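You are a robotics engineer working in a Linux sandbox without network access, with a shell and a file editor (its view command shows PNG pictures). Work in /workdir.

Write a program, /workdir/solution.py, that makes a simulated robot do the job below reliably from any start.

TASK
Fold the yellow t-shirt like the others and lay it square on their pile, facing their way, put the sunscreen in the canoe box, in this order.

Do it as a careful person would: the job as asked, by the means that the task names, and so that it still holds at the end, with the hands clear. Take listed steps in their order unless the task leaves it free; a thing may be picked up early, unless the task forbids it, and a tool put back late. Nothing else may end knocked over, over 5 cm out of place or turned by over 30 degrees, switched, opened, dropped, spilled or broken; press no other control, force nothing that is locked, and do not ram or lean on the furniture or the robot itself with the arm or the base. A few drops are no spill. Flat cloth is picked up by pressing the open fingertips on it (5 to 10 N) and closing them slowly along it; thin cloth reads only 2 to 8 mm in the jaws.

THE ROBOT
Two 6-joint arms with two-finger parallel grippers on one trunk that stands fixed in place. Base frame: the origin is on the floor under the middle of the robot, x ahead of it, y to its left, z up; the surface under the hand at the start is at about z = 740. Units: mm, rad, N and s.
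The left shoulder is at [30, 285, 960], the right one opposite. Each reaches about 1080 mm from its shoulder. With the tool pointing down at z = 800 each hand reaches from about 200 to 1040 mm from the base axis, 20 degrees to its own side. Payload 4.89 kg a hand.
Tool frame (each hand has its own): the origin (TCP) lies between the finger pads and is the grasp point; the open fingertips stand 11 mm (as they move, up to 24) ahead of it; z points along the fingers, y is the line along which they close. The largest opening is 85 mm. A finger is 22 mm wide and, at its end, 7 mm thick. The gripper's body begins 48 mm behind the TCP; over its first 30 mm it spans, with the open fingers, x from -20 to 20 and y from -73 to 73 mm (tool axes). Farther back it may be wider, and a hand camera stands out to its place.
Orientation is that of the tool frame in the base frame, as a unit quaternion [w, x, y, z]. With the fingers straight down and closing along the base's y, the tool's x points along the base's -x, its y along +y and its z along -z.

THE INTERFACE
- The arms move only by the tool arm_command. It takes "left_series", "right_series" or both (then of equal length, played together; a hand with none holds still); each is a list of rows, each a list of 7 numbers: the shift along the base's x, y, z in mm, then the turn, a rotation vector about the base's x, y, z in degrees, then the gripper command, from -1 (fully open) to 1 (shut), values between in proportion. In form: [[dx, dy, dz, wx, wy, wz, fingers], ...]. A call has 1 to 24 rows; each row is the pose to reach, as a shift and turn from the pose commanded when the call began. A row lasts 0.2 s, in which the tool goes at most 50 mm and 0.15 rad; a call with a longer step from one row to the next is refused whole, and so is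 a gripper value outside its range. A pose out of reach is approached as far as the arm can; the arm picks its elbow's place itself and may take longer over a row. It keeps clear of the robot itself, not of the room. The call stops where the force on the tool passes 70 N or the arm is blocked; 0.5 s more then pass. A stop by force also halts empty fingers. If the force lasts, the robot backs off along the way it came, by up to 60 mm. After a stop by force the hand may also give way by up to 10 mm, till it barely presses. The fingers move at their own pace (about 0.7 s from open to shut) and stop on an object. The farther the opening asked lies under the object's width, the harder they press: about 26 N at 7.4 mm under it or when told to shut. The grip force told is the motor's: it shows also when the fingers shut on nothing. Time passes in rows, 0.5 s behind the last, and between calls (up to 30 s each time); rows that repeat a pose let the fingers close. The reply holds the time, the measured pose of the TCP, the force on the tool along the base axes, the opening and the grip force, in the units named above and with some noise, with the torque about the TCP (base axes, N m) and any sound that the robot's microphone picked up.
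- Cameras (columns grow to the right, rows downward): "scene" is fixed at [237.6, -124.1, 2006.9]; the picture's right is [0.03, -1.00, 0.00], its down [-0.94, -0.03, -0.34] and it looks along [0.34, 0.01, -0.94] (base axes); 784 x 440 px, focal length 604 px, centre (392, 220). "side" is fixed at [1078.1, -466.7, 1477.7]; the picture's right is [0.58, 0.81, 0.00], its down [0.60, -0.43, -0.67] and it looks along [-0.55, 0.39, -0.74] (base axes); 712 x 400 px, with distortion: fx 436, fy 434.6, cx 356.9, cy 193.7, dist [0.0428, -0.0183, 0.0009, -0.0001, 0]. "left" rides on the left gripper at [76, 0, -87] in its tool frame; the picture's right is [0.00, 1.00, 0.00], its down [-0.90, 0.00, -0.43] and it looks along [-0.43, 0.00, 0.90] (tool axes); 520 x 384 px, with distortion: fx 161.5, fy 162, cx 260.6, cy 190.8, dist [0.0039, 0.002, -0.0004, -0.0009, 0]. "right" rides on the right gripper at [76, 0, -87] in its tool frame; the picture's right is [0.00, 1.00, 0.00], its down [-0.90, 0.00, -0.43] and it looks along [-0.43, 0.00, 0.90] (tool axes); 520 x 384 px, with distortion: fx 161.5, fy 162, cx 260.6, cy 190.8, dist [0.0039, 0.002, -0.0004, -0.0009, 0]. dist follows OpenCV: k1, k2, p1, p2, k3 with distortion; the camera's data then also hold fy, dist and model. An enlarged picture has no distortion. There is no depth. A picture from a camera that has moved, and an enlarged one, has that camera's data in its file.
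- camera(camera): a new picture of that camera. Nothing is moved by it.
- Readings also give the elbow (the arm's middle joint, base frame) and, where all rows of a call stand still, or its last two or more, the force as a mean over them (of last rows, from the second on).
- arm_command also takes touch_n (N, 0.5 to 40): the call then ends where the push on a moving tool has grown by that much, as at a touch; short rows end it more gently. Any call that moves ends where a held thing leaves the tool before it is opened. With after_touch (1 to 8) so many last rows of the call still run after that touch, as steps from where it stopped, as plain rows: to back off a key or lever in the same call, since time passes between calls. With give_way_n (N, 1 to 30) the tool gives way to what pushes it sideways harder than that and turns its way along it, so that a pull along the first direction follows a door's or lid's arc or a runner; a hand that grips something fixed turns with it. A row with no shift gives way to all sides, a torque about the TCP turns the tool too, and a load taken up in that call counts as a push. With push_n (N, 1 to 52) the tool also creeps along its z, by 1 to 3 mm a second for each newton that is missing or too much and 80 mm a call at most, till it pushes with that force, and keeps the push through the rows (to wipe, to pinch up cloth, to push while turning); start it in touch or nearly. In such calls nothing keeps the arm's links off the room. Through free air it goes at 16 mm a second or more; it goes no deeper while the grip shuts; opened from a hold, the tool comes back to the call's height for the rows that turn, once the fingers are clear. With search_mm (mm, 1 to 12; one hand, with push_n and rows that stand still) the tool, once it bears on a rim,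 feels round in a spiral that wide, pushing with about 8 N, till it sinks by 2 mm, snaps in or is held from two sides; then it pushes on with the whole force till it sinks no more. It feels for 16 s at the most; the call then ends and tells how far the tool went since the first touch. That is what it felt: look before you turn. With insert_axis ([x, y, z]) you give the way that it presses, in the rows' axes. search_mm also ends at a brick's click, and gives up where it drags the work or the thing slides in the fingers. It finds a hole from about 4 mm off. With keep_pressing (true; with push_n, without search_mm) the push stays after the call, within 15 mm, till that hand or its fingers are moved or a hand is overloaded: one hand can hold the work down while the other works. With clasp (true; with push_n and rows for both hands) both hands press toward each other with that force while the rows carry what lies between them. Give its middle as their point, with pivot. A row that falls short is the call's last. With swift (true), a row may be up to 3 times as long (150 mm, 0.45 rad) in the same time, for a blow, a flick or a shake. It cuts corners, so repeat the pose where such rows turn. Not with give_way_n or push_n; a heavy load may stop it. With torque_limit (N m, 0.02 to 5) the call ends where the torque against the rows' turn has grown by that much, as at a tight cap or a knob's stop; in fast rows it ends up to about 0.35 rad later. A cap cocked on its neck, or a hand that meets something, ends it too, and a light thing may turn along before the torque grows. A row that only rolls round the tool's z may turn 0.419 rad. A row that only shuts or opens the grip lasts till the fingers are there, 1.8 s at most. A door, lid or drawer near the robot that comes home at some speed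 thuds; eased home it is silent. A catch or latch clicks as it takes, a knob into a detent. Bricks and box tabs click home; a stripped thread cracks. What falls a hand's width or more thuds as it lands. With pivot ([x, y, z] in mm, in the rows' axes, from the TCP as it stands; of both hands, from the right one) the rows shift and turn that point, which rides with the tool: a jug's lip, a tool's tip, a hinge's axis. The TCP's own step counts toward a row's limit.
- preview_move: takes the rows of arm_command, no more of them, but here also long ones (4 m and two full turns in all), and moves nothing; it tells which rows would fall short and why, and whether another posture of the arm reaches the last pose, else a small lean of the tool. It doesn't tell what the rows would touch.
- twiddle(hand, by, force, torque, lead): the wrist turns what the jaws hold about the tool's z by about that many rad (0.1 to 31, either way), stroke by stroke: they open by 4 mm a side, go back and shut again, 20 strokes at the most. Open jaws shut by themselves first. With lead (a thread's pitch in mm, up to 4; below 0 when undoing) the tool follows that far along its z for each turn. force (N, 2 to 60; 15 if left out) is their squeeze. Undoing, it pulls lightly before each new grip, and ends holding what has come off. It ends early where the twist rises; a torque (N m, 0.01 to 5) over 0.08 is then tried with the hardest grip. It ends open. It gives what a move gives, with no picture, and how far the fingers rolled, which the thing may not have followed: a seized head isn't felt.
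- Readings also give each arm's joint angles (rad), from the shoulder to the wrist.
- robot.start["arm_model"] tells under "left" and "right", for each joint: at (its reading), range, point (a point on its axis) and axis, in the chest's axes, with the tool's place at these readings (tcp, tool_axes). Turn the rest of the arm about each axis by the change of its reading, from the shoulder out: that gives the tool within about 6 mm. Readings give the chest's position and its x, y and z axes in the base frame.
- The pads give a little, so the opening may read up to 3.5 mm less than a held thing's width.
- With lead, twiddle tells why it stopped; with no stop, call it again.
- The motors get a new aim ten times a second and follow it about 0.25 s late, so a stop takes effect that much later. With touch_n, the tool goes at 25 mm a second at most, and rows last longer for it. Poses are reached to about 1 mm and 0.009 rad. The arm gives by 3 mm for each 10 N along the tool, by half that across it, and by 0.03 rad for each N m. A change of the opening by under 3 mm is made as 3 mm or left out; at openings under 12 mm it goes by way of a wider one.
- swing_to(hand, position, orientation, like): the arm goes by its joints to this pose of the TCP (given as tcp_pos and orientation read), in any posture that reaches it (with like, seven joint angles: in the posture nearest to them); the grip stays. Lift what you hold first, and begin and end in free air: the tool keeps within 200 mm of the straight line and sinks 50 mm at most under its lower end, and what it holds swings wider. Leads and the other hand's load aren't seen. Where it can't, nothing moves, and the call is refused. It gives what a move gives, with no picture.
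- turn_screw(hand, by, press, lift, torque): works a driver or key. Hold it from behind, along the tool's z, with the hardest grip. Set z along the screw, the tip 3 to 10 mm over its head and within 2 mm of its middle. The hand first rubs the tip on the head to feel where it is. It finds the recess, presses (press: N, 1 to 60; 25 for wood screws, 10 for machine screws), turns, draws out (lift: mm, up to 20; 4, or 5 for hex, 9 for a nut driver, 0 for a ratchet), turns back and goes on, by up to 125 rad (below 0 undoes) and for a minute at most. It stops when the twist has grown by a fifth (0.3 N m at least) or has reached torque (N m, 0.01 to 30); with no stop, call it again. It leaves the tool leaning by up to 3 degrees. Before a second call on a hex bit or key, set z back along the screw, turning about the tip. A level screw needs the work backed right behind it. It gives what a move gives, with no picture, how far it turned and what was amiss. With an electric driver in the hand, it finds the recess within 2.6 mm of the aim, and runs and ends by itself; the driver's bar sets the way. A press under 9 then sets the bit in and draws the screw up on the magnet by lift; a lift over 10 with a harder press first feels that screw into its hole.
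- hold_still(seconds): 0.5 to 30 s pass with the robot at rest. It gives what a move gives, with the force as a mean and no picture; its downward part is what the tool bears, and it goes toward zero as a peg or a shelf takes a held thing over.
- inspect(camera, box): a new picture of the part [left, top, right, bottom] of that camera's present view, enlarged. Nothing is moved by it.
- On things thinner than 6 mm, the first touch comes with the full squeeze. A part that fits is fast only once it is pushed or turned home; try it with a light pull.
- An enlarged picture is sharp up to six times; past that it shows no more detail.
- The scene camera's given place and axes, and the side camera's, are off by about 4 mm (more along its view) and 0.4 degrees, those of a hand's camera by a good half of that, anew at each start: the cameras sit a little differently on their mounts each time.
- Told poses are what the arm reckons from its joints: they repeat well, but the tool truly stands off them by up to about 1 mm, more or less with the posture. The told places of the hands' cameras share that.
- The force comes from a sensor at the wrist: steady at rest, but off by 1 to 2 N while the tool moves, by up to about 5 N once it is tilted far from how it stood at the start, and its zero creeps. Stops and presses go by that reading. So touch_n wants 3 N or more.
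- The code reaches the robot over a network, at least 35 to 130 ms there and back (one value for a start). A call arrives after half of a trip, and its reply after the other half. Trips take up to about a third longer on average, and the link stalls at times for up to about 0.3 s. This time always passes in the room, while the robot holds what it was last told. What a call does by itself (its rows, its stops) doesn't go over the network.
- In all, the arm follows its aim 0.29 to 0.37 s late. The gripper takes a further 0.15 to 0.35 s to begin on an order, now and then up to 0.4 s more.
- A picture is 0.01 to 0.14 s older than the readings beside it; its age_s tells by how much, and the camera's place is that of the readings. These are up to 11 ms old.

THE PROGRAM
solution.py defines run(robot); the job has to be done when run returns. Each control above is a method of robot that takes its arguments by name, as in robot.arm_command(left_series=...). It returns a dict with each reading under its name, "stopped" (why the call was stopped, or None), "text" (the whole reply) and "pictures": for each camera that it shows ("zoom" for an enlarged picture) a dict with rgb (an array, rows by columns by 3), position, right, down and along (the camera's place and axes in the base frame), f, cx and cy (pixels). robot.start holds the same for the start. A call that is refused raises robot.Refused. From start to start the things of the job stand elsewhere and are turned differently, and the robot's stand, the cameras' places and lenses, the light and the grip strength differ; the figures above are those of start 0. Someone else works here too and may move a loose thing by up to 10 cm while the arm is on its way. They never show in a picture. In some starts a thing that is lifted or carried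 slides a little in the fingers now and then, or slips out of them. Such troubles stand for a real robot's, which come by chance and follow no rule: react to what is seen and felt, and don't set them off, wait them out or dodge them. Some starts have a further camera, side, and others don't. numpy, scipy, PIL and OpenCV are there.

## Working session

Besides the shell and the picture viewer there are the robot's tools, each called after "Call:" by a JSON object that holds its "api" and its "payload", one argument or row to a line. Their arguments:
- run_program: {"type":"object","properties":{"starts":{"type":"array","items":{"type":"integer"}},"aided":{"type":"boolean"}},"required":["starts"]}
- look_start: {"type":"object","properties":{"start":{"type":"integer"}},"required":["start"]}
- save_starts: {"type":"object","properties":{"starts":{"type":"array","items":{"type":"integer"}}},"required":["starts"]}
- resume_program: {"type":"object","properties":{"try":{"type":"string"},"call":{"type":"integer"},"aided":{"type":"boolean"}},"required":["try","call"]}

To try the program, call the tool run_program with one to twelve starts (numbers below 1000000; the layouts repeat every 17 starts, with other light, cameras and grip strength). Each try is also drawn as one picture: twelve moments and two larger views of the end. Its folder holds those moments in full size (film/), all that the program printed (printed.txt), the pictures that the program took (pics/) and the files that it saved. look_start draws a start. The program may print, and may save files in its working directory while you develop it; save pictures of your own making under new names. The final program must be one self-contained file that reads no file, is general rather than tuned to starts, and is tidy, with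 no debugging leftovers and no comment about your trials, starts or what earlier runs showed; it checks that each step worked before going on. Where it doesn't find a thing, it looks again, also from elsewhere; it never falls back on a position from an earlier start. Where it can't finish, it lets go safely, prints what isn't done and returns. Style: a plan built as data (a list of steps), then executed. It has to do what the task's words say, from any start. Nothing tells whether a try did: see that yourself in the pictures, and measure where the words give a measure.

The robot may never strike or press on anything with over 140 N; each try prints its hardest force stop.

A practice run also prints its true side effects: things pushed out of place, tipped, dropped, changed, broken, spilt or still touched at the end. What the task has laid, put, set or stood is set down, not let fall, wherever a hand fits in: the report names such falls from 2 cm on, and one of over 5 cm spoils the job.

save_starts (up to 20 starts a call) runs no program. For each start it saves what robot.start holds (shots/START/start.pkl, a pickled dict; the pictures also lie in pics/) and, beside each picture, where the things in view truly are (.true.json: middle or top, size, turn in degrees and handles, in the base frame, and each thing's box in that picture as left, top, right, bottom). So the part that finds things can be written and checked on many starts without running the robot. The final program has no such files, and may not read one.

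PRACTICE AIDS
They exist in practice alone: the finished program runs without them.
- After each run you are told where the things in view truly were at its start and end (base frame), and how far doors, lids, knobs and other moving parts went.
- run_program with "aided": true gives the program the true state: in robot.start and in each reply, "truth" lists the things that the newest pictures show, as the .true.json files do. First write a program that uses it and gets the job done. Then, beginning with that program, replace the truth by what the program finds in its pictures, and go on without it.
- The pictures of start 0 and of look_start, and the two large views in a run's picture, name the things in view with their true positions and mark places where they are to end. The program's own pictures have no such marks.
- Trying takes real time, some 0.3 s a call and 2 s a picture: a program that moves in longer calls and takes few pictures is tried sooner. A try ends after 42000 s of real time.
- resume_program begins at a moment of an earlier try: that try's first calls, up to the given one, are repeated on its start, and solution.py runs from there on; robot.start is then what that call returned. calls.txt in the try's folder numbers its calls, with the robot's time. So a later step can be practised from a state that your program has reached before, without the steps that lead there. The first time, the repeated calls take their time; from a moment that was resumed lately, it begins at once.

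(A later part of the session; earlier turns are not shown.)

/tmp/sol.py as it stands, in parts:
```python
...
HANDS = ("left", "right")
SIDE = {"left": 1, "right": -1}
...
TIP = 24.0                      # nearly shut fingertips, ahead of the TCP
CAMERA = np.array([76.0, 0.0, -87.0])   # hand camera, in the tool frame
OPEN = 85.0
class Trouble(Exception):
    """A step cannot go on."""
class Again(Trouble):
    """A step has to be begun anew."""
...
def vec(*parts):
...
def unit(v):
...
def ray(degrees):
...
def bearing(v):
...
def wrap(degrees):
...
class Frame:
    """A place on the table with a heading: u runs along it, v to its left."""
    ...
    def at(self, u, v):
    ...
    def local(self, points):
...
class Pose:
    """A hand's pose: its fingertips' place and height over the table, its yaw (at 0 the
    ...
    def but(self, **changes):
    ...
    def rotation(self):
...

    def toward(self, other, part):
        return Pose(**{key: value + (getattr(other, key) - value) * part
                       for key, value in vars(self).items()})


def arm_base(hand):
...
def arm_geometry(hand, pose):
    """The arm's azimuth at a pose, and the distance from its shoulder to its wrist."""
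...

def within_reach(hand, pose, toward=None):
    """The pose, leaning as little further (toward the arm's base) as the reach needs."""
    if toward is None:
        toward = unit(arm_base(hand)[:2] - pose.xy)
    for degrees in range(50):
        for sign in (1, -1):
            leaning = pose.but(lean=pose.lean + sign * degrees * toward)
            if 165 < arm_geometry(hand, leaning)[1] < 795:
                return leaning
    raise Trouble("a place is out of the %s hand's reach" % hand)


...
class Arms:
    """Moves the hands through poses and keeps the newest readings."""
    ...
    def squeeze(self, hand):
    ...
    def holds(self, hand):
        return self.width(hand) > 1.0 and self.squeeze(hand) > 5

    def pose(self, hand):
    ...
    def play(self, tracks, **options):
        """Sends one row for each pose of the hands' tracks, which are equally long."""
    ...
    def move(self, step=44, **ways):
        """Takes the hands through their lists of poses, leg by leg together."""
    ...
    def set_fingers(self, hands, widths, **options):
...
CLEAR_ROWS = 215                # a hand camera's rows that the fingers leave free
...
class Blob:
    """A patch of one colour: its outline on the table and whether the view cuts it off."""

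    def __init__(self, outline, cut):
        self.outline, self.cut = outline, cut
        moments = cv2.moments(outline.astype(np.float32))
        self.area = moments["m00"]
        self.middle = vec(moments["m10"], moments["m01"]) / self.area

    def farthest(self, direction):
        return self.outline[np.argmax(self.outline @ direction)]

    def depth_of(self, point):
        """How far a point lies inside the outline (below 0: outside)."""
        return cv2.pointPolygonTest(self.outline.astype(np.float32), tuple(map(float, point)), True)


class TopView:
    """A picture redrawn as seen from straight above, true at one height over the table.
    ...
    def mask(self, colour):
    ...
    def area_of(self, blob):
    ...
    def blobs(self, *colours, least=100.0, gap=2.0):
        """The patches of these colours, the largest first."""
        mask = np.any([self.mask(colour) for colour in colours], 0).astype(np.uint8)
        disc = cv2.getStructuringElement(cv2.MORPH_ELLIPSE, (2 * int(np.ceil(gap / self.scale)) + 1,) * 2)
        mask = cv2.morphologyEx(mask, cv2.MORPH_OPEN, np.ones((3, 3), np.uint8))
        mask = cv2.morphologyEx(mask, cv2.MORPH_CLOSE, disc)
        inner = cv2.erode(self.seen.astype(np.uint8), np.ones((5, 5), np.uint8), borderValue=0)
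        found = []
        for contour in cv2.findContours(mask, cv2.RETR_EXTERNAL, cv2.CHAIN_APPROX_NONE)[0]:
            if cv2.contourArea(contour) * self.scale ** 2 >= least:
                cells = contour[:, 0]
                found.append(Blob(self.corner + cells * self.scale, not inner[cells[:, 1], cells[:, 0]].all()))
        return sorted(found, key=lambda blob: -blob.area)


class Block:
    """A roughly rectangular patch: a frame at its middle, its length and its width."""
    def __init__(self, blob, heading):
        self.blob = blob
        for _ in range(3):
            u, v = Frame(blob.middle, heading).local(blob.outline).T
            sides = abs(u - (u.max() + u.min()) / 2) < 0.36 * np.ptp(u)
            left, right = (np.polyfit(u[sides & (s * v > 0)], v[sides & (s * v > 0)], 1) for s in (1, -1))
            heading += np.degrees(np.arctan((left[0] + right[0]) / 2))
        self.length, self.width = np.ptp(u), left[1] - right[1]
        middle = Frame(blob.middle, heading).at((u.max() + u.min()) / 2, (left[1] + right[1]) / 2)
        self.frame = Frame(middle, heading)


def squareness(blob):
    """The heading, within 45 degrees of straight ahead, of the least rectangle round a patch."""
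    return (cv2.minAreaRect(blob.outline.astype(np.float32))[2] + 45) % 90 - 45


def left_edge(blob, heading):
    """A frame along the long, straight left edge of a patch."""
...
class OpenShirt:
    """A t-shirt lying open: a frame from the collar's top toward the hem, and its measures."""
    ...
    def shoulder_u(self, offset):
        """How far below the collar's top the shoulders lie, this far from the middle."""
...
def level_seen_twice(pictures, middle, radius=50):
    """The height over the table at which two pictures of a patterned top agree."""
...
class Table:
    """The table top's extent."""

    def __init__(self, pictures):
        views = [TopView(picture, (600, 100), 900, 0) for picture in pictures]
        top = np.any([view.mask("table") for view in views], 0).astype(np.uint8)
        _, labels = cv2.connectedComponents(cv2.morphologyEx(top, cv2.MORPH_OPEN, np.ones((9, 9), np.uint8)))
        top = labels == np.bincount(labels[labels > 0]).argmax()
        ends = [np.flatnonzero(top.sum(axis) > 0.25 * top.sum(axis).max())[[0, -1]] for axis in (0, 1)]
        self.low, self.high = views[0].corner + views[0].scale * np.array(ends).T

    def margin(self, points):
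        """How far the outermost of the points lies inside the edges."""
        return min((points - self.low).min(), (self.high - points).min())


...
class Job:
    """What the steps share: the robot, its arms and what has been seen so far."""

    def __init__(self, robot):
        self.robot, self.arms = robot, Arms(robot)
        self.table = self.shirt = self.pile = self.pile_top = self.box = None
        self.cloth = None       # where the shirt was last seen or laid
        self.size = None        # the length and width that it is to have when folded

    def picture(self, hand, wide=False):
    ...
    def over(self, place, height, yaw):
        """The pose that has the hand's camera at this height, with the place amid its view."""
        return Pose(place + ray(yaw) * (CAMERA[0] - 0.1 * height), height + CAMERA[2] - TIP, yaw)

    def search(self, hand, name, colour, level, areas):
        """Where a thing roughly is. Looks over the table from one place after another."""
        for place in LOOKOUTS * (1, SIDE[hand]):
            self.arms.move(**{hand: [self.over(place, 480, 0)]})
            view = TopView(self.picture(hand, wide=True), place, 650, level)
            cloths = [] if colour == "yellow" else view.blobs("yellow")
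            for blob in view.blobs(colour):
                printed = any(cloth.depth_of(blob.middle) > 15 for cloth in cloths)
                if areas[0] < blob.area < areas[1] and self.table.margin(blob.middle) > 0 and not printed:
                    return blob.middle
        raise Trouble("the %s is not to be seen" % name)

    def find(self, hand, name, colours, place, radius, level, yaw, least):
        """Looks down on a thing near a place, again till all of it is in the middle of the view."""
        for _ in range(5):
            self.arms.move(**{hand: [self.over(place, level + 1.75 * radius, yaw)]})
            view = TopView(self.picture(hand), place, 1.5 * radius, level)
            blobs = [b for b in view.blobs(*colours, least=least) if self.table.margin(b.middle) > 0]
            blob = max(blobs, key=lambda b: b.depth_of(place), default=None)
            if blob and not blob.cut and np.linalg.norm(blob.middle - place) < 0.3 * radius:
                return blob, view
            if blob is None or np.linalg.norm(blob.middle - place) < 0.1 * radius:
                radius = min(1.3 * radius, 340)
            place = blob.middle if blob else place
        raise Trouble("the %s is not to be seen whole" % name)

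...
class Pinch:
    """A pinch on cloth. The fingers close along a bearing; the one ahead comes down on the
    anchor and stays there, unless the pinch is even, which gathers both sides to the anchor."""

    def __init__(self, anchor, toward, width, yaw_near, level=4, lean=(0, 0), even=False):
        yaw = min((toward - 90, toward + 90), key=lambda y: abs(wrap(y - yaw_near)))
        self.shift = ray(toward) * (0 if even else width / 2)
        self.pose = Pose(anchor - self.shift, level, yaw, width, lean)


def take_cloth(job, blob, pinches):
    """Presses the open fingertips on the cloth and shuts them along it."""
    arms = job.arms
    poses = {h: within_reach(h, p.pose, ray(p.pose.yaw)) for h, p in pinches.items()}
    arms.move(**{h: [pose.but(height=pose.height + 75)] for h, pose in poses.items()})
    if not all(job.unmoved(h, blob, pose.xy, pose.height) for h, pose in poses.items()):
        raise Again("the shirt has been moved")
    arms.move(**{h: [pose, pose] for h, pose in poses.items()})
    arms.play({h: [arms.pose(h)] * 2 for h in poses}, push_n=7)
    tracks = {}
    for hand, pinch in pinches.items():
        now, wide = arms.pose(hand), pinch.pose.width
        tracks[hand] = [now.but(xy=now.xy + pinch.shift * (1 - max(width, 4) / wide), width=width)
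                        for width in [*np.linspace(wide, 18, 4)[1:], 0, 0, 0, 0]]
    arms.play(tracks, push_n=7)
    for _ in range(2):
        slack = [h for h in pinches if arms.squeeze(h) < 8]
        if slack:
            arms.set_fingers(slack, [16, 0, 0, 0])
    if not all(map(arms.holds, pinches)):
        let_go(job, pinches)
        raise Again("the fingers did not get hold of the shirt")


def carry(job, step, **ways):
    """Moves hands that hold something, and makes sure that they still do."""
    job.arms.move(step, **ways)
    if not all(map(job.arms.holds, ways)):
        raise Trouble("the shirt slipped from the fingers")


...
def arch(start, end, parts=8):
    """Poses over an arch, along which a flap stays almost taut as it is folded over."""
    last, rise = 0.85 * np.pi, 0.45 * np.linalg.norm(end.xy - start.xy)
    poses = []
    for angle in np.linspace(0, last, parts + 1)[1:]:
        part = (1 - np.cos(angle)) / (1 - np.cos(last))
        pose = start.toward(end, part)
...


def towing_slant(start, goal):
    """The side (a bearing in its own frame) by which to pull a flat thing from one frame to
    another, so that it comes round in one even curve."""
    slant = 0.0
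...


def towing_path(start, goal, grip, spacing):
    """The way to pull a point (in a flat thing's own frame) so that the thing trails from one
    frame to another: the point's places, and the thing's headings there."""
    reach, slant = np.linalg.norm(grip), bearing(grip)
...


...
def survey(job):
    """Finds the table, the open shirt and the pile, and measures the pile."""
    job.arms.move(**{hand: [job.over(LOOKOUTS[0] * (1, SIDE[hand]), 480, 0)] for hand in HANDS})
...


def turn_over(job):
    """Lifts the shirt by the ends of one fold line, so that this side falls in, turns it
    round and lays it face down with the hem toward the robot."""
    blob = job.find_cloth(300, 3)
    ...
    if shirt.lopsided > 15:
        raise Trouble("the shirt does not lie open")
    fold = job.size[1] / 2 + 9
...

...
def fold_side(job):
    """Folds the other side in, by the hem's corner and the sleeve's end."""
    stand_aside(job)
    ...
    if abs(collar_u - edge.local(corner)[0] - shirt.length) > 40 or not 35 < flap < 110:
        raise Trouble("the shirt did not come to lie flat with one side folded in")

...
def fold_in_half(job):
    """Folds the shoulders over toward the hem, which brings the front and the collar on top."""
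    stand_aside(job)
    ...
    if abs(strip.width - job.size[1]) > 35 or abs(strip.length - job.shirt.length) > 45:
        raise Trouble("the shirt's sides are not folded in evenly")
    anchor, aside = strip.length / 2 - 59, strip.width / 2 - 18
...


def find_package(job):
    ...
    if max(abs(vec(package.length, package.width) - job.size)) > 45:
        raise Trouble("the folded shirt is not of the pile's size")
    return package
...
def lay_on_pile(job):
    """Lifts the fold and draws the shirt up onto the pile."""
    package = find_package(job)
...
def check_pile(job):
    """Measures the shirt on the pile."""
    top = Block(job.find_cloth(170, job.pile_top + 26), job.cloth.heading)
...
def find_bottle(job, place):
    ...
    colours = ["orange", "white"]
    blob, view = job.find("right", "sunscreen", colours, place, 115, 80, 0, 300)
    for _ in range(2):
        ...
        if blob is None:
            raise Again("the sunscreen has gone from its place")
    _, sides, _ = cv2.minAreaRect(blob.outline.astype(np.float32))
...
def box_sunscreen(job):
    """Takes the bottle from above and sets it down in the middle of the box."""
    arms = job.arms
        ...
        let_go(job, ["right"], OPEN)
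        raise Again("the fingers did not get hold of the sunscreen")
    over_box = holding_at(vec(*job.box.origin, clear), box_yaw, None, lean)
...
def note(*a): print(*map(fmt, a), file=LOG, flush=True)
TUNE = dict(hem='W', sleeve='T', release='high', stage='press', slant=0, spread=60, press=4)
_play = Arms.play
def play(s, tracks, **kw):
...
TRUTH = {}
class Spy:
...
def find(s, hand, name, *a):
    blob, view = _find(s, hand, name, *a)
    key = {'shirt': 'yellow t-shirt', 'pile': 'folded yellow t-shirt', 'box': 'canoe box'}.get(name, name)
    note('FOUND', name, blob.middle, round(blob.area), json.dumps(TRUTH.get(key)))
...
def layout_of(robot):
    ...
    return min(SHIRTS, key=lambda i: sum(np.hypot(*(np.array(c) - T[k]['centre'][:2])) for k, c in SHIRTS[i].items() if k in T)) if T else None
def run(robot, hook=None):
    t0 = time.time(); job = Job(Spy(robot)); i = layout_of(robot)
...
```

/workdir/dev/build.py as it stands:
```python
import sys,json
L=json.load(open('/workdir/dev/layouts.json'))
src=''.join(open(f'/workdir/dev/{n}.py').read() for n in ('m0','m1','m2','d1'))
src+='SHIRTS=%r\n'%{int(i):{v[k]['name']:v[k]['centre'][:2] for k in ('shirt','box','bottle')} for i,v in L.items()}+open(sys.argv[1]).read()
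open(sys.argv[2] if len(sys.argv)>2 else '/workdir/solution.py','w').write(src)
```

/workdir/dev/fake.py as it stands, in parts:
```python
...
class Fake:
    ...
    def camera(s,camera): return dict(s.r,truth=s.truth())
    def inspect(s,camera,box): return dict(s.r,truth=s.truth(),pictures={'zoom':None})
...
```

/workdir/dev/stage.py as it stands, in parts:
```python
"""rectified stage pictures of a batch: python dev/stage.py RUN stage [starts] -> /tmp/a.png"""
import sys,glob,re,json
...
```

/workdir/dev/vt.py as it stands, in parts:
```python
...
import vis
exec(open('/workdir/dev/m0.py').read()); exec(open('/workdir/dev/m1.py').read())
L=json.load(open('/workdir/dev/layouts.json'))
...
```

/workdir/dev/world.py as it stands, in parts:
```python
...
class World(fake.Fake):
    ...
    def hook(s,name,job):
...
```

View /tmp/a.png

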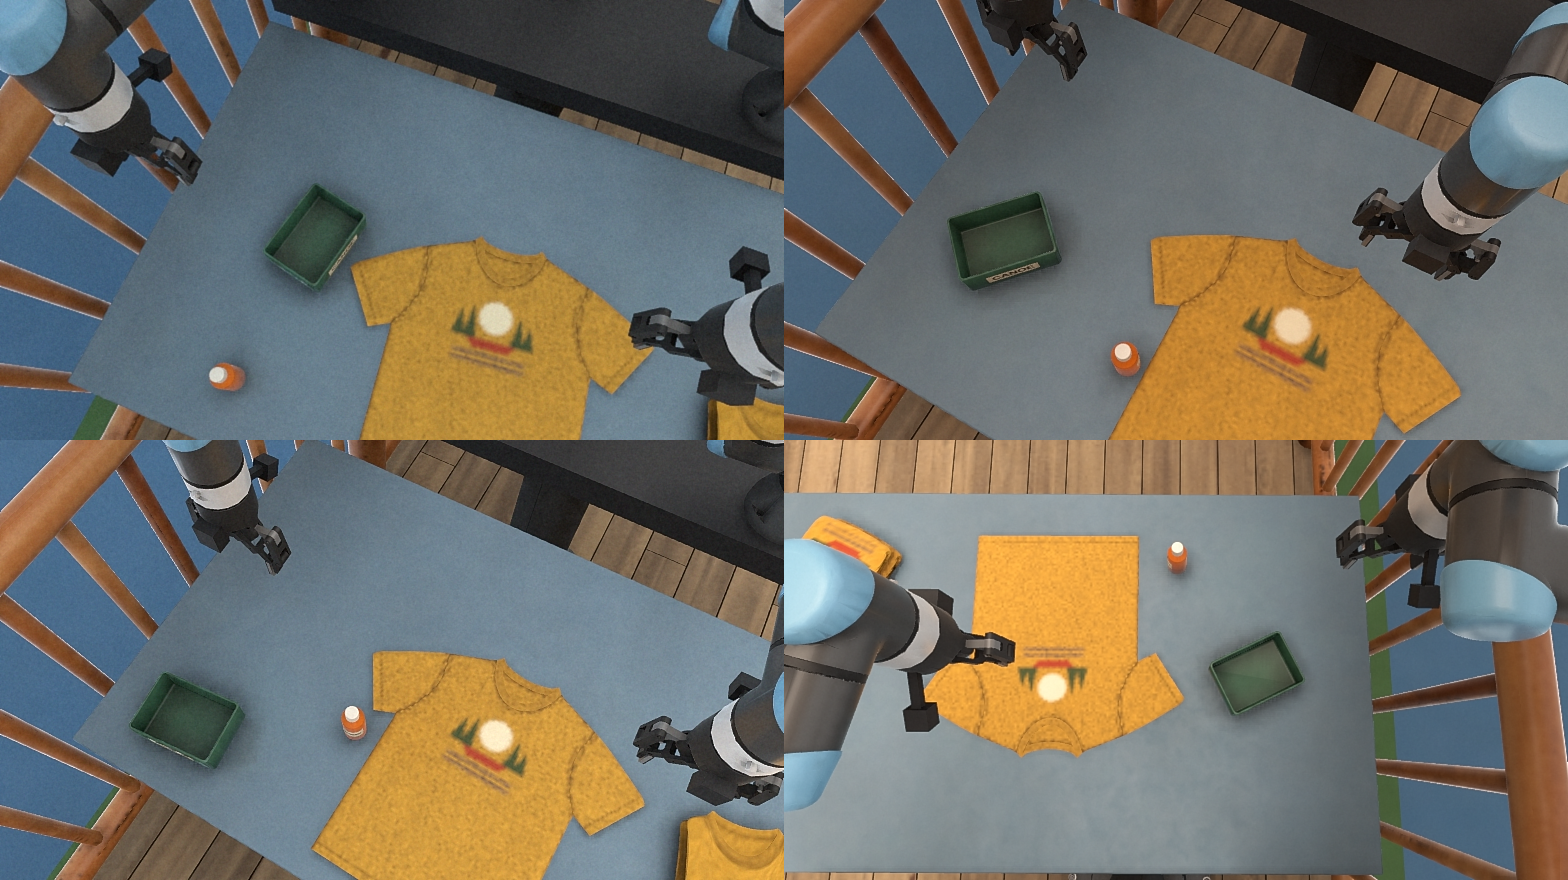

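```bash
cd /workdir; cp dev/m2.py dev/m2_old.py
python - <<'E'
s=open('/workdir/dev/m0.py').read()
s=s.replace('''        return self.width(hand) > 1.0 and self.squeeze(hand) > 5
''','''        return self.asked[hand] == 0 and self.width(hand) > 1.0
''')
s=s.replace('''def within_reach(hand, pose, toward=None):
    """The pose, leaning as little further (toward the arm's base) as the reach needs."""
    if toward is None:
        toward = unit(arm_base(hand)[:2] - pose.xy)
    for degrees in range(50):
        for sign in (1, -1):
            leaning = pose.but(lean=pose.lean + sign * degrees * toward)
''','''def within_reach(hand, pose, toward=None, ahead=0.0):
    """The pose, leaning as little further (toward the arm's base) as the reach needs.
    It leans about the point that lies so far ahead of the fingertips."""
    if toward is None:
        toward = unit(arm_base(hand)[:2] - pose.xy)
    for degrees in range(50):
        for sign in (1, -1):
            leaning = pose.but(lean=pose.lean + sign * degrees * toward).back(ahead, pose)
''')
s=s.replace('''    def toward(self, other, part):''','''    def back(self, distance, pose=None):
        """The pose drawn back along its fingers, from as far ahead of another one if given."""
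        shift = -self.rotation().apply([0, 0, distance])
        if pose:
            shift += pose.rotation().apply([0, 0, distance])
        return self.but(xy=self.xy + shift[:2], height=self.height + shift[2])

    def toward(self, other, part):''')
s=s.replace('''.back(ahead, pose)
''','''
''').replace('''            leaning = pose.but(lean=pose.lean + sign * degrees * toward)
''','''            leaning = pose.back(-ahead).but(lean=pose.lean + sign * degrees * toward).back(ahead)
''').replace('''    def back(self, distance, pose=None):
        """The pose drawn back along its fingers, from as far ahead of another one if given."""
        shift = -self.rotation().apply([0, 0, distance])
        if pose:
            shift += pose.rotation().apply([0, 0, distance])
''','''    def back(self, distance):
        """The pose drawn back along its fingers."""
        shift = -self.rotation().apply([0, 0, distance])
''')
open('/workdir/dev/m0.py','w').write(s)

s=open('/workdir/dev/m1.py').read()
s=s.replace('''    """A patch of one colour: its outline on the table and whether the view cuts it off."""

    def __init__(self, outline, cut):
        self.outline, self.cut = outline, cut
''','''    """A patch of one colour: its outline at a height, and whether the view cuts it off."""

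    def __init__(self, outline, height, cut):
        self.outline, self.height, self.cut = outline, height, cut
''').replace('''                found.append(Blob(self.corner + cells * self.scale, not inner[cells[:, 1], cells[:, 0]].all()))''','''                cut = not inner[cells[:, 1], cells[:, 0]].all()
                found.append(Blob(self.corner + cells * self.scale, self.height, cut))''')
s=s.replace('''    def depth_of(self, point):''','''    def rectangle(self):
        """The least rectangle round it: a frame along its longer side, and its two sides."""
        middle, sides, angle = cv2.minAreaRect(self.outline.astype(np.float32))
        return Frame(middle, angle if sides[0] > sides[1] else angle + 90), max(sides), min(sides)

    def depth_of(self, point):''')
s=s.replace('''def squareness(blob):
    """The heading, within 45 degrees of straight ahead, of the least rectangle round a patch."""
    return (cv2.minAreaRect(blob.outline.astype(np.float32))[2] + 45) % 90 - 45


''','')
s=s.replace('''        self.frame = Frame(middle, heading)
''','''        self.frame = Frame(middle, heading)

    def end_u(self, offset):
        """Where the patch ends ahead, over a finger's width at this offset from the middle."""
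        u, v = self.frame.local(self.blob.outline).T
        return np.median(u[(abs(v - offset) < 11) & (u > 0)])
''')
open('/workdir/dev/m1.py','w').write(s)
E
cat > dev/m2.py <<'E'


class Table:
    """The table top's extent."""

    def __init__(self, pictures):
        views = [TopView(picture, (600, 100), 900, 0) for picture in pictures]
        top = np.any([view.mask("table") for view in views], 0).astype(np.uint8)
        _, labels = cv2.connectedComponents(cv2.morphologyEx(top, cv2.MORPH_OPEN, np.ones((9, 9), np.uint8)))
        top = labels == np.bincount(labels[labels > 0]).argmax()
        ends = [np.flatnonzero(top.sum(axis) > 0.25 * top.sum(axis).max())[[0, -1]] for axis in (0, 1)]
        self.low, self.high = views[0].corner + views[0].scale * np.array(ends).T

    def margin(self, points):
        """How far the outermost of the points lies inside the edges."""
        return min((points - self.low).min(), (self.high - points).min())


# ---------------------------------------------------------------- looking

LOOKOUTS = np.array([(700, 270), (860, 270), (470, 270), (740, 30), (740, 450)], float)   # left hand's


class Job:
    """What the steps share: the robot, its arms and what has been seen so far."""

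    def __init__(self, robot):
        self.robot, self.arms = robot, Arms(robot)
        self.table = self.shirt = self.pile = self.pile_top = None
        self.cloth = None       # where the shirt was last seen or laid
        self.size = None        # the length and width that it is to have when folded

    def picture(self, hand, wide=False):
        if wide:
            picture = self.robot.camera(camera=hand)["pictures"][hand]
            return {**picture, "rgb": picture["rgb"][:CLEAR_ROWS]}
        return self.robot.inspect(camera=hand, box=[110, 0, 410, CLEAR_ROWS])["pictures"]["zoom"]

    def over(self, hand, place, height, yaw):
        """The pose that has the hand's camera at this height, with the place amid its view."""
        pose = Pose(place + ray(yaw) * (CAMERA[0] - 0.1 * height), height + CAMERA[2] - TIP, yaw)
        return within_reach(hand, pose, ahead=pose.height)

    def search(self, hand, name, colour, level, areas):
        """Where a thing roughly is. Looks over the table from one place after another."""
        for place in LOOKOUTS * (1, SIDE[hand]):
            self.arms.move(**{hand: [self.over(hand, place, 480, 0)]})
            view = TopView(self.picture(hand, wide=True), place, 650, level)
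            cloths = [] if colour == "yellow" else view.blobs("yellow", least=5000)
            for blob in view.blobs(colour):
                printed = any(cloth.depth_of(blob.middle) > -5 for cloth in cloths)
                if areas[0] < blob.area < areas[1] and self.table.margin(blob.middle) > 0 and not printed:
                    return blob.middle
        raise Trouble("the %s is not to be seen" % name)

    def find(self, hand, name, colours, place, radius, level, yaw, least, other=None):
        """Looks down on a thing near a place, again till all of it is in the middle of the
        view. What covers the other place, if one is given, is not the thing."""
        for _ in range(5):
            self.arms.move(**{hand: [self.over(hand, place, level + 1.75 * radius, yaw)]})
            view = TopView(self.picture(hand), place, 1.5 * radius, level)
            blobs = [b for b in view.blobs(*colours, least=least)
                     if self.table.margin(b.middle) > 0 and (other is None or b.depth_of(other) < -20)]
            blob = max(blobs, key=lambda b: b.depth_of(place), default=None)
            if blob and not blob.cut and np.linalg.norm(blob.middle - place) < 0.3 * radius:
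                return blob, view
            if blob is None or np.linalg.norm(blob.middle - place) < 0.1 * radius:
                radius = min(1.3 * radius, 340)
            place = blob.middle if blob else place
        raise Trouble("the %s is not to be seen whole" % name)

    def find_cloth(self, radius, level, turn=-90):
        blob, _ = self.find("left", "shirt", ["yellow"], self.cloth.origin, radius, level,
                            self.cloth.heading + turn, 12000, self.pile.frame.origin)
        self.cloth = Frame(blob.middle, self.cloth.heading)
        return blob

    def find_pile(self, place, level):
        """The pile's top, heading from its collar to its fold, where most of its print is."""
        blob, view = self.find("left", "pile", ["yellow"], place, 170, level, -30, 12000)
        printed = [b.middle for b in view.blobs("white", "orange", least=300) if blob.depth_of(b.middle) > 0]
        facing = np.mean(printed, 0) - blob.middle if printed else vec(1, 0)
        headings = wrap(blob.rectangle()[0].heading + vec(0, 90, 180, 270))
        return Block(blob, max(headings, key=lambda heading: facing @ ray(heading))), view.picture

    def unmoved(self, hand, blob, place, colour=None):
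        """Whether a thing below a hand still covers the table where it was seen to,
        and, if its colour is given, no more than that."""
        view = TopView(self.picture(hand), place, 100, blob.height)
        inside = view.area_of(blob)
        rim = np.ones((2 * int(12 / view.scale) + 1,) * 2, np.uint8)
        changed = view.mask("table") & (cv2.erode(inside, rim) > 0)
        if colour:
            changed |= view.mask(colour) & (cv2.dilate(inside, rim) == 0)
        note("  changed", changed.sum() * view.scale ** 2)
        return changed.sum() * view.scale ** 2 < 400


# ---------------------------------------------------------------- handling cloth

class Pinch:
    """A pinch on cloth. The fingers close along a bearing; the one ahead comes down on the
    anchor and stays there, unless the pinch is even, which gathers both sides to the anchor."""

    def __init__(self, anchor, toward, width, yaw_near, level=4, lean=(0, 0), even=False):
        yaw = min((toward - 90, toward + 90), key=lambda y: abs(wrap(y - yaw_near)))
        self.shift = ray(toward) * (0 if even else width / 2)
        self.pose = Pose(anchor - self.shift, level, yaw, width, lean)


def take_cloth(job, blob, pinches):
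    """Presses the open fingertips on the cloth and shuts them along it."""
    arms = job.arms
    poses = {h: within_reach(h, p.pose, ray(p.pose.yaw)) for h, p in pinches.items()}
    arms.move(**{h: [pose.but(height=pose.height + 75)] for h, pose in poses.items()})
    if not all(job.unmoved(h, blob, pose.xy) for h, pose in poses.items()):
        raise Again("the shirt has been moved")
    arms.move(**{h: [pose, pose] for h, pose in poses.items()})
    arms.play({h: [arms.pose(h)] * 2 for h in poses}, push_n=7)
    tracks = {}
    for hand, pinch in pinches.items():
        now, wide = arms.pose(hand), pinch.pose.width
        tracks[hand] = [now.but(xy=now.xy + pinch.shift * (1 - max(width, 4) / wide), width=width)
                        for width in [*np.linspace(wide, 18, 4)[1:], 0, 0, 0, 0]]
    arms.play(tracks, push_n=7)
    slack = [h for h in pinches if arms.squeeze(h) < 9 and arms.width(h) > 4.5]
    if slack:
        arms.set_fingers(slack, [16, 0, 0])
    if not all(arms.holds(h) and arms.squeeze(h) > 3.5 for h in pinches):
        let_go(job, pinches)
        raise Again("the fingers did not get hold of the shirt")


def carry(job, step, **ways):
    """Moves hands that hold the shirt, and makes sure that they still do."""
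    job.arms.move(step, **ways)
    if not all(map(job.arms.holds, ways)):
        raise Trouble("the shirt slipped from the fingers")


def let_go(job, hands, width=26):
    """Opens the fingers a little and draws them back."""
    opened = {hand: job.arms.pose(hand).but(width=width) for hand in hands}
    clear = {hand: pose.but(xy=pose.back(50).xy, height=pose.height + 65) for hand, pose in opened.items()}
    job.arms.move(22, **{hand: [opened[hand]] * 4 + [clear[hand]] for hand in hands})


def arch(start, end, parts=8):
    """Poses over an arch, along which a flap stays almost taut as it is folded over."""
    last, rise = 0.85 * np.pi, 0.45 * np.linalg.norm(end.xy - start.xy)
    poses = []
    for angle in np.linspace(0, last, parts + 1)[1:]:
        part = (1 - np.cos(angle)) / (1 - np.cos(last))
        pose = start.toward(end, part)
        poses.append(pose.but(height=pose.height + rise * (np.sin(angle) - part * np.sin(last))))
    return poses


def towing_slant(start, goal):
    """The side (a bearing in its own frame) by which to pull a flat thing from one frame to
    another, so that it comes round in one even curve."""
    slant = 0.0
    for _ in range(8):
        tails = [frame.origin - 90 * ray(frame.heading + slant) for frame in (start, goal)]
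        slant = wrap(bearing(tails[1] - tails[0]) - (start.heading + goal.heading) / 2)
    return slant


def towing_path(start, goal, grip, spacing):
    """The way to pull a point (in a flat thing's own frame) so that the thing trails from one
    frame to another: the point's places, and the thing's headings there."""
    reach, slant = np.linalg.norm(grip), bearing(grip)
    trail = reach + 7000 / reach
    ways = [ray(frame.heading + slant) for frame in (start, goal)]
    tails = [frame.at(*grip) - trail * way for frame, way in zip((start, goal), ways)]
    curve = CubicHermiteSpline([0, 1], tails, np.array(ways) * np.linalg.norm(tails[1] - tails[0]))
    parts = np.linspace(0, 1, 80)
    angles = np.degrees(np.unwrap(np.arctan2(*curve(parts, 1).T[::-1])))
    places = curve(parts) + trail * ray(angles).T
    gone = np.append(0, np.cumsum(np.linalg.norm(np.diff(places, axis=0), axis=1)))
    picks = np.searchsorted(gone, np.linspace(0, gone[-1], int(gone[-1] / spacing) + 2)[1:] - 1e-6)
    return places[picks], angles[picks] - angles[0] + start.heading


def stand_aside(job, hand):
    """Takes a hand out of the other one's way and view."""
    now = job.arms.pose(hand)
    if now.xy[1] * SIDE[hand] < 250 or now.height < 190:
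        job.arms.move(**{hand: [now.but(height=max(now.height, 170), lean=(0, 0)),
                                Pose((580, 290 * SIDE[hand]), 220, now.yaw)]})


# ---------------------------------------------------------------- the shirt

STRIP_HEADING = -12.0           # of the shirt lying face down, from its hem to its collar
ROUNDED_EDGES = vec(6, 9)       # length and width of the pile that its top does not show
BEND_LOSS = 37.0                # length of cloth that goes into the bend of the half fold


def survey(job):
    """Finds the table, the open shirt and the pile, and measures the pile."""
    job.arms.move(**{hand: [job.over(hand, LOOKOUTS[0] * (1, SIDE[hand]), 480, 0)] for hand in HANDS})
    job.table = Table([job.robot.start["pictures"]["scene"], *(job.picture(h, wide=True) for h in HANDS)])
    job.cloth = Frame(job.search("left", "shirt", "yellow", 0, (80000, 300000)), 0)
    pile, above = job.find_pile(job.search("left", "pile", "yellow", 30, (15000, 80000)), 30)
    now = job.arms.pose("left")
    job.arms.move(left=[now.but(xy=now.xy + 130 * ray(now.yaw - 90))])
    job.pile_top = level_seen_twice([above, job.picture("left")], pile.frame.origin)
    job.pile, _ = job.find_pile(pile.frame.origin, job.pile_top - 6)
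    job.size = vec(job.pile.length, job.pile.width) + ROUNDED_EDGES


def turn_over(job):
    """Lifts the shirt by the ends of one fold line, so that this side falls in, turns it
    round and lays it face down with the hem toward the robot."""
    stand_aside(job, "right")
    blob = job.find_cloth(300, 3, turn=0)
    shirt = job.shirt = OpenShirt(blob)
    frame, heading = shirt.frame, shirt.frame.heading
    note("  shirt", frame.origin, heading, shirt.length, shirt.half_hem, shirt.half_span, shirt.tip_u, shirt.lopsided)
    if shirt.lopsided > 15:
        raise Trouble("the shirt does not lie open")
    fold = job.size[1] / 2 + 8
    shoulder, hem = frame.at(shirt.shoulder_u(fold) + 14, fold), frame.at(shirt.length - 16, fold)
    hem_yaw = arm_geometry("left", Pose(hem, 0, 0))[0] - 166
    pinches = {"right": Pinch(shoulder, heading + 90, 36, heading, lean=15 * frame.u, even=True),
               "left": Pinch(hem, hem_yaw + 90, 36, hem_yaw, even=True)}
    job.arms.move(left=[Pose(hem, 150, hem_yaw, 36)], right=[Pose(shoulder - 250 * frame.v, 150, heading, 36)])
    take_cloth(job, blob, pinches)

    half, middle = np.linalg.norm(hem - shoulder) / 2 + 3, (hem + shoulder) / 2
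    left_limit = min(frame.origin[1] + 160, job.pile.blob.outline[:, 1].min() - 75)
    laid = Frame((max(360, job.table.low[0] + 105) + half * ray(STRIP_HEADING)[0],
                  left_limit - half * ray(STRIP_HEADING)[1]), STRIP_HEADING)
    drop, about = shirt.half_span + fold, STRIP_HEADING + 180
    lifting = [(middle - 15, heading, 45),
               (vec(min(middle[0] - 40, laid.origin[0] + 100), middle[1] - 40), heading + 22, 230)]
    turning = [(laid.at(30, -165), about / 2, drop + 50), (laid.at(40, -drop), about - 25, drop + 40),
               *[(laid.at(0, -drop - 45), about, drop + 18)] * 4]
    laying = [(laid.at(0, -drop + 45), about, drop - 50), (laid.at(0, -175), about, 175),
              (laid.at(0, -85), about, 80), (laid.at(0, -30), about, 30), (laid.at(0, 0), about, 16)]
    for keys, step in ((lifting, 28), (turning, 35), (laying, 22)):
        carry(job, step, **{
            hand: [Pose(place + SIDE[hand] * half * ray(angle), height, pinch.pose.yaw + angle - heading,
                        lean=pinch.pose.lean if keys is lifting else (0, 0)) for place, angle, height in keys]
            for hand, pinch in pinches.items()})
    let_go(job, HANDS)
    job.cloth = Frame(laid.at(0, -135), STRIP_HEADING)


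def fold_side(job):
    """Folds the other side in, by the hem's corner and the sleeve's end."""
    stand_aside(job, "right")
    blob, shirt = job.find_cloth(235, 5), job.shirt
    edge = left_edge(blob, job.cloth.heading)
    heading, fold = edge.heading, -job.size[1]
    corner, tip = blob.farthest(-edge.u - edge.v), blob.farthest(0.25 * edge.u - edge.v)
    collar_u, (hem_u, hem_v) = edge.local(blob.outline)[:, 0].max(), edge.local(corner)
    flap = fold - hem_v
    note("  flap", flap, "tip", edge.local(tip) - (collar_u, 0), "length", collar_u - hem_u)
    if abs(collar_u - hem_u - shirt.length) > 40 or not 35 < flap < 110:
        raise Trouble("the shirt did not come to lie flat with one side folded in")
    take_cloth(job, blob, {
        "left": Pinch(corner + 13 * edge.u + 26 * edge.v, heading + 90, 38, heading),
        "right": Pinch(tip + 33 * ray(heading + 103), heading + 103, 42, heading + 120)})
    ways = {}
    for hand, u, free, height, lean in (
            ("left", hem_u + 10, flap - 26, 30, 50),
            ("right", collar_u - shirt.tip_u - 7, flap + shirt.half_span - shirt.half_hem - 38, 62, 25)):
        start, reach = job.arms.pose(hand), np.sqrt(max(free ** 2 - (height - 10) ** 2, 0))
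        ways[hand] = arch(start, start.but(xy=edge.at(u, fold + reach), height=height, lean=lean * edge.v))
    carry(job, 22, **ways)
    let_go(job, HANDS, 30)
    job.cloth = Frame(edge.at(collar_u - shirt.length / 2, fold / 2), heading)


def fold_in_half(job):
    """Folds the shoulders over toward the hem, which brings the front and the collar on top."""
    stand_aside(job, "right")
    strip = Block(job.find_cloth(190, 8), job.cloth.heading)
    frame = job.cloth = strip.frame
    if abs(strip.width - job.size[1]) > 35 or abs(strip.length - job.shirt.length) > 45:
        raise Trouble("the shirt's sides are not folded in evenly")
    wide = TUNE["wide"]
    across = {hand: SIDE[hand] * (strip.width / 2 - TUNE["aside"]) for hand in HANDS}
    along = {hand: strip.end_u(v) - TUNE["inset"] - wide for hand, v in across.items()}
    note("  depth", *(strip.length / 2 - u for u in along.values()))
    take_cloth(job, strip.blob, {
        hand: Pinch(frame.at(along[hand], across[hand]), frame.heading + 180, wide,
                    frame.heading - SIDE[hand] * 90, level=8) for hand in HANDS})
    fold_u = strip.length / 2 - BEND_LOSS - job.size[0]
    ways = {}
    for hand in HANDS:
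        start = job.arms.pose(hand)
        end = frame.at(2 * fold_u + BEND_LOSS - along[hand] + TUNE["short"], across[hand] + 2 * SIDE[hand])
        ways[hand] = arch(start, start.but(xy=end, height=TUNE["height"], lean=-TUNE["lean"] * frame.u), 10)
    carry(job, 23, **ways)
    let_go(job, HANDS)
    job.cloth = Frame(frame.at(fold_u - job.size[0] / 2, 0), frame.heading)


def find_package(job):
    package = Block(job.find_cloth(160, 22), job.cloth.heading)
    job.cloth = package.frame
    if max(abs(vec(package.length, package.width) - job.size)) > 45:
        raise Trouble("the folded shirt is not of the pile's size")
    return package


def line_up(job):
    """Draws the folded shirt over the table till it lies before the pile, facing its way."""
    stand_aside(job, "right")
    job.pile, _ = job.find_pile(job.pile.frame.origin, job.pile_top - 6)
    package, pile, gap = find_package(job), job.pile.frame, job.size[0] + 45
    corners = np.array([(u, v) for u in (-0.5, 0.5) for v in (-0.5, 0.5)]) * job.size
    for slant in range(TUNE["slant"], 40, 5):
        goal = Frame(pile.at(-gap, -gap * np.tan(np.radians(slant))), pile.heading)
        if job.table.margin(np.array([goal.at(*corner) for corner in corners])) > 0:
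            break
    frame = package.frame
    way = ray(towing_slant(frame, goal))
    grip = way * min((job.size / 2 - 30) / (abs(way) + 1e-6))
    take_cloth(job, package.blob, {"left": Pinch(frame.at(grip[0], grip[1] - 4), frame.heading - 90, 45,
                                                 frame.heading, level=12, lean=10 * frame.v)})
    carry(job, 25, left=[Pose(place, 24, heading) for place, heading in zip(*towing_path(frame, goal, grip, 20))])
    let_go(job, ["left"], 30)
    job.cloth = goal


def lay_on_pile(job):
    """Lifts the fold and draws the shirt up onto the pile."""
    pile = job.pile = job.find_pile(job.pile.frame.origin, job.pile_top - 6)[0]
    package = find_package(job)
    frame, anchor, aside = package.frame, package.length / 2 - 36, package.width / 2 - 26
    slant = np.clip(towing_slant(frame, pile.frame), -60, 60)
    grip = vec(anchor, np.clip(anchor * np.tan(np.radians(slant)), -aside, aside))
    take_cloth(job, package.blob, {"left": Pinch(frame.at(*grip), frame.heading + 180, 45, frame.heading - 90,
                                                 level=12, lean=10 * frame.u)})
    places, headings = towing_path(frame, Frame(pile.frame.at(9, 0), pile.frame.heading), grip, 18)
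    poses = []
    for k, (place, heading) in enumerate(zip(places, headings)):
        rising = np.interp(-pile.blob.depth_of(place), [35, 145], [job.pile_top + 76, 35])
        sinking = job.pile_top + np.interp(18 * (len(places) - 1 - k), [0, 25, 110, 190], [26, 34, 49, 79])
        poses.append(Pose(place, min(rising, sinking), heading - 90))
    carry(job, 25, left=poses)
    let_go(job, ["left"], 30)


def check_pile(job):
    """Measures the shirt on the pile."""
    pile = job.pile.frame
    blob, _ = job.find("left", "shirt", ["yellow"], pile.origin, 170, job.pile_top + 20, pile.heading - 90, 12000)
    top = Block(blob, pile.heading)
    note("stack", pile.local(top.frame.origin), top.length, top.width, top.frame.heading - pile.heading)


# ---------------------------------------------------------------- the sunscreen

BOTTLE_HEIGHT, BOTTLE_WIDTH, BOX_HEIGHT = 98.0, 38.0, 55.0


def find_box(job, place=None):
    if place is None:
        place = job.search("right", "canoe box", "green", BOX_HEIGHT, (6000, 40000))
    return job.find("right", "canoe box", ["green"], place, 150, BOX_HEIGHT, 0, 6000)


def is_filled(box, view):
    """Whether the sunscreen shows inside the box's rim."""
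    return any(box.depth_of(blob.middle) > 8 for blob in view.blobs("orange", least=150))


def bottle_in(picture, place, standing):
    """The outline of the bottle's cap, or of all of it if it lies on its side."""
    colours, level = (["white"], BOTTLE_HEIGHT) if standing else (["white", "orange"], BOTTLE_WIDTH / 2)
    blobs = TopView(picture, place, 110, level).blobs(*colours, least=200, gap=2 if standing else 16)
    blob = max(blobs, key=lambda b: b.depth_of(place), default=None)
    if blob is None:
        raise Again("the sunscreen has gone from its place")
    return blob


def find_bottle(job):
    """Looks straight down on the bottle: its outline, and whether it stands."""
    place = job.search("right", "sunscreen", "orange", 40, (150, 6000))
    for _ in range(3):
        upright = Pose(place + (CAMERA[0], 0), 150, 0)
        job.arms.move(right=[upright.but(xy=upright.xy + 2.2 * within_reach("right", upright).lean)])
        picture = job.picture("right")
        blobs = TopView(picture, place, 110, 60).blobs("orange", "white", least=300, gap=16)
        blob = max(blobs, key=lambda b: b.depth_of(place), default=None)
        if blob is None:
            raise Again("the sunscreen has gone from its place")
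        place, looked_at = blob.middle, place
        if np.linalg.norm(place - looked_at) < 12:
            break
    _, length, width = blob.rectangle()
    standing = length < 1.8 * width
    note("  bottle", place, length, width)
    return bottle_in(picture, place, standing), standing


def lower_till_touch(job, hands, height):
    """Lowers hands toward a height; whether they met something on the way."""
    now = {hand: job.arms.pose(hand) for hand in hands}
    job.arms.play({hand: [pose.toward(pose.but(height=height), part) for part in np.linspace(0, 1, 21)[1:]]
                   for hand, pose in now.items()}, touch_n=5)
    return bool(job.arms.reading["stopped"])


def box_sunscreen(job):
    """Takes the bottle from above and sets it down in the middle of the box."""
    arms = job.arms
    stand_aside(job, "left")
    box, view = find_box(job)
    if is_filled(box, view):
        return
    bottle, standing = find_bottle(job)
    place, box_heading = bottle.rectangle()[0], box.rectangle()[0].heading
    if standing:
        height, yaw = BOTTLE_HEIGHT - 60, box_heading % 180 - 90
    else:
        height, yaw = 3.0, (place.heading + 90) % 180 - 90
    clear = height + BOX_HEIGHT + 40
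    lean = max((within_reach("right", Pose(spot, clear + 20, yaw), ahead=-TIP).lean
                for spot in (place.origin, box.middle)), key=np.linalg.norm)

    def holding(spot, level, heading=yaw, width=None):
        return Pose(spot, level, heading, width).back(TIP).but(lean=lean).back(-TIP)

    arms.move(right=[holding(place.origin, bottle.height + 32 + 40 * (not standing), width=72)])
    seen = bottle_in(job.picture("right"), place.origin, standing)
    note("  at hover", seen.middle - place.origin, seen.area, bottle.area)
    if seen.depth_of(place.origin) < 5:
        raise Again("the sunscreen has been moved")
    met = lower_till_touch(job, ["right"], holding(place.origin, height).height)
    if not met:
        arms.set_fingers(["right"], [50, 0, 0])
    if abs(arms.width("right") - BOTTLE_WIDTH) > 8:
        let_go(job, ["right"], OPEN)
        raise Again("the fingers did not get hold of the sunscreen")

    try:
        arms.move(30, right=[holding(place.origin, clear)])
        for _ in range(3):
            spot = box.rectangle()[0]
            heading = yaw if standing else yaw + (spot.heading - yaw + 90) % 180 - 90
            arms.move(30, right=[holding(spot.origin, clear, heading)])
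            if job.unmoved("right", box, spot.origin, "green"):
                break
            box, _ = find_box(job, spot.origin)
        else:
            raise Trouble("the canoe box does not stay in its place")
        lower_till_touch(job, ["right"], height - 12)
    except Trouble:
        if arms.holds("right"):
            raise
    let_go(job, ["right"], BOTTLE_WIDTH + 16)
    if not is_filled(*find_box(job, box.middle)):
        raise Again("the sunscreen slipped from the fingers")


# ---------------------------------------------------------------- the plan

PLAN = [
    ("find the shirt and the pile", survey),
    ("fold one side in and turn the shirt over", turn_over),
    ("fold the other side in", fold_side),
    ("fold the shirt in half", fold_in_half),
    ("line the shirt up with the pile", line_up),
    ("lay the shirt on the pile", lay_on_pile),
    ("see that it lies square", check_pile),
    ("put the sunscreen in the canoe box", box_sunscreen),
]


def perform(job, step, attempts=4):
    for left in reversed(range(attempts)):
        try:
            return step(job)
        except Again as again:
            note("AGAIN", again)
            if not left:
                raise


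def give_up(job):
    """Sets down whatever is held and lifts the hands clear."""
    holding = [hand for hand in HANDS if job.arms.holds(hand)]
    if holding:
        lower_till_touch(job, holding, 10)
        let_go(job, holding, 60)
    poses = {hand: job.arms.pose(hand) for hand in HANDS}
    job.arms.move(**{hand: [pose.but(height=max(pose.height, 180))] for hand, pose in poses.items()})


def run(robot):
    job = Job(robot)
    for number, (name, step) in enumerate(PLAN):
        try:
            perform(job, step)
        except (Trouble, robot.Refused) as trouble:
            print("Could not %s: %s." % (name, trouble))
            print("Not done:", "; ".join(name for name, _ in PLAN[number:]) + ".")
            try:
                give_up(job)
            except (Trouble, robot.Refused) as further:
                print("The hands are not clear: %s." % further)
            return
    print("The shirt lies folded on the pile, and the sunscreen is in the canoe box.")
E
python - <<'E'
s=open('/workdir/dev/d1.py').read()
s=s.replace("TUNE = dict(hem='W', sleeve='T', release='high', stage='press', slant=0, spread=60, press=4)","TUNE = dict(inset=5, wide=36, aside=18, short=25, height=72, lean=10, slant=15)")
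s=s.replace("'box': 'canoe box'","")
i=s.index("def run(robot, hook=None)")
s=s[:i]+'''_run, _perform = run, perform
def run(robot, hook=None):
    global perform
    t0 = time.time(); i = layout_of(robot)
    TUNE.update(VARIANTS.get(i, {})); note('layout', i, TUNE)
    def perform(job, step):
        if hook: hook(step.__name__, job)
        note('STEP', step.__name__, round(time.time() - t0))
        try: _perform(job, step)
        except Trouble as e: note('TROUBLE', e); raise
        except Exception as e:
            import traceback; note(traceback.format_exc()); raise Trouble('CRASH ' + repr(e)[:150])
        if step.__name__ == 'survey': note('pile top', job.pile_top, 'size', job.size, 'table', job.table.low, job.table.high)
    _run(Spy(robot))
    note('END', json.dumps(TRUTH))
'''
open('/workdir/dev/d1.py','w').write(s)
E
cat > dev/b2.py <<'E'
def _v(inset,wide,slant,**k): return dict(inset=inset,wide=wide,slant=slant,**k)
VARIANTS={0:_v(5,36,15),1:_v(10,36,0),7:_v(-3,40,25),8:_v(5,30,15),
 6:_v(5,36,0),10:_v(10,30,25),11:_v(5,36,25,lean=35,height=60),13:_v(10,36,15,height=90,short=35),
 14:_v(5,36,15,aside=26),16:_v(-8,40,0),9:_v(5,36,0,height=55,short=15),3:_v(5,36,25,lean=-10)}
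E
python dev/build.py dev/b2.py /tmp/sol.py; cat dev/fake.py | head -60
```

```text
"""kinematic stand-in for the robot: checks row limits, joint limits and gaps between the arms"""
import sys,pickle; sys.path.insert(0,'/workdir/dev')
import numpy as np, kin
from scipy.spatial.transform import Rotation as Rot
class Fake:
    class Refused(Exception): pass
    def __init__(s,i=0,quiet=False):
        s.start=pickle.load(open(f'/workdir/shots/{i}/start.pkl','rb')); s.r=dict(s.start); s.t=0; s.tag=''; s.quiet=quiet; s.worst={}; s.q={}
    def pr(s,h):
        w,x,y,z=s.r[h+'_orientation']; return np.array(s.r[h+'_tcp_pos']),Rot.from_quat([x,y,z,w])
    def note(s,k,v,info=''):
        k=(s.tag,k)
        if k not in s.worst or v<s.worst[k][0]: s.worst[k]=(round(float(v),2),info)
    def arm_command(s,left_series=None,right_series=None,**kw):
        ser={'left':left_series,'right':right_series}; p0={h:s.pr(h) for h in ser}; cur=dict(p0); s.r=dict(s.r)
        n=len(left_series or right_series); assert 1<=n<=24
        if left_series and right_series: assert len(left_series)==len(right_series)
        for i in range(n):
            P={}
            for h,rows in ser.items():
                if rows:
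                    r=rows[i]; p=p0[h][0]+r[:3]; R=Rot.from_rotvec(r[3:6],degrees=True)*p0[h][1]
                    s.note('step',50-np.linalg.norm(p-cur[h][0])); s.note('turn',.15-(R*cur[h][1].inv()).magnitude())
                    cur[h]=(p,R); w=(1-r[6])/2*85
                    s.r[h+'_width']=max(w,3.3); s.r[h+'_grasp_force']=25 if w<1 else 0
                q,P[h],d=kin.ik(h,*cur[h])
                s.note('reach',815-d,h); m=np.minimum(q-kin.LIM[:,0],kin.LIM[:,1]-q); m[2]=kin.LIM[2,1]-q[2]
                if h in s.q and abs(q[5]-s.q[h][5])>1: s.note('joint',-9,h+' wraps')
                s.q[h]=q
                s.note('joint',m.min(),f'{h} j{m.argmin()}'); g=kin.selfgap(P[h],h); s.note('self',g[0],h+' '+g[1])
                s.note('low',min(P[h][k][2] for k in ('cam','fl','w2','w1','w0'))-740,h)
            g=kin.gap(P['left'],P['right']); s.note('gap',g[0],g[1])
        for h in ser:
            p,R=cur[h]; q=R.as_quat(); s.r[h+'_tcp_pos']=p.tolist(); s.r[h+'_orientation']=[q[3],q[0],q[1],q[2]]
        s.t+=n*.2+.5; s.r['clock']=s.t; s.r['stopped']=None
        return s.r
    def camera(s,camera): return dict(s.r,truth=s.truth())
    def inspect(s,camera,box): return dict(s.r,truth=s.truth(),pictures={'zoom':None})
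    def truth(s): return []
    def report(s,lim=dict(step=0,turn=0,reach=8,joint=.05,self=15,gap=30,low=50)):
        return {k:v for k,v in s.worst.items() if v[0]<lim[k[1]]}
```

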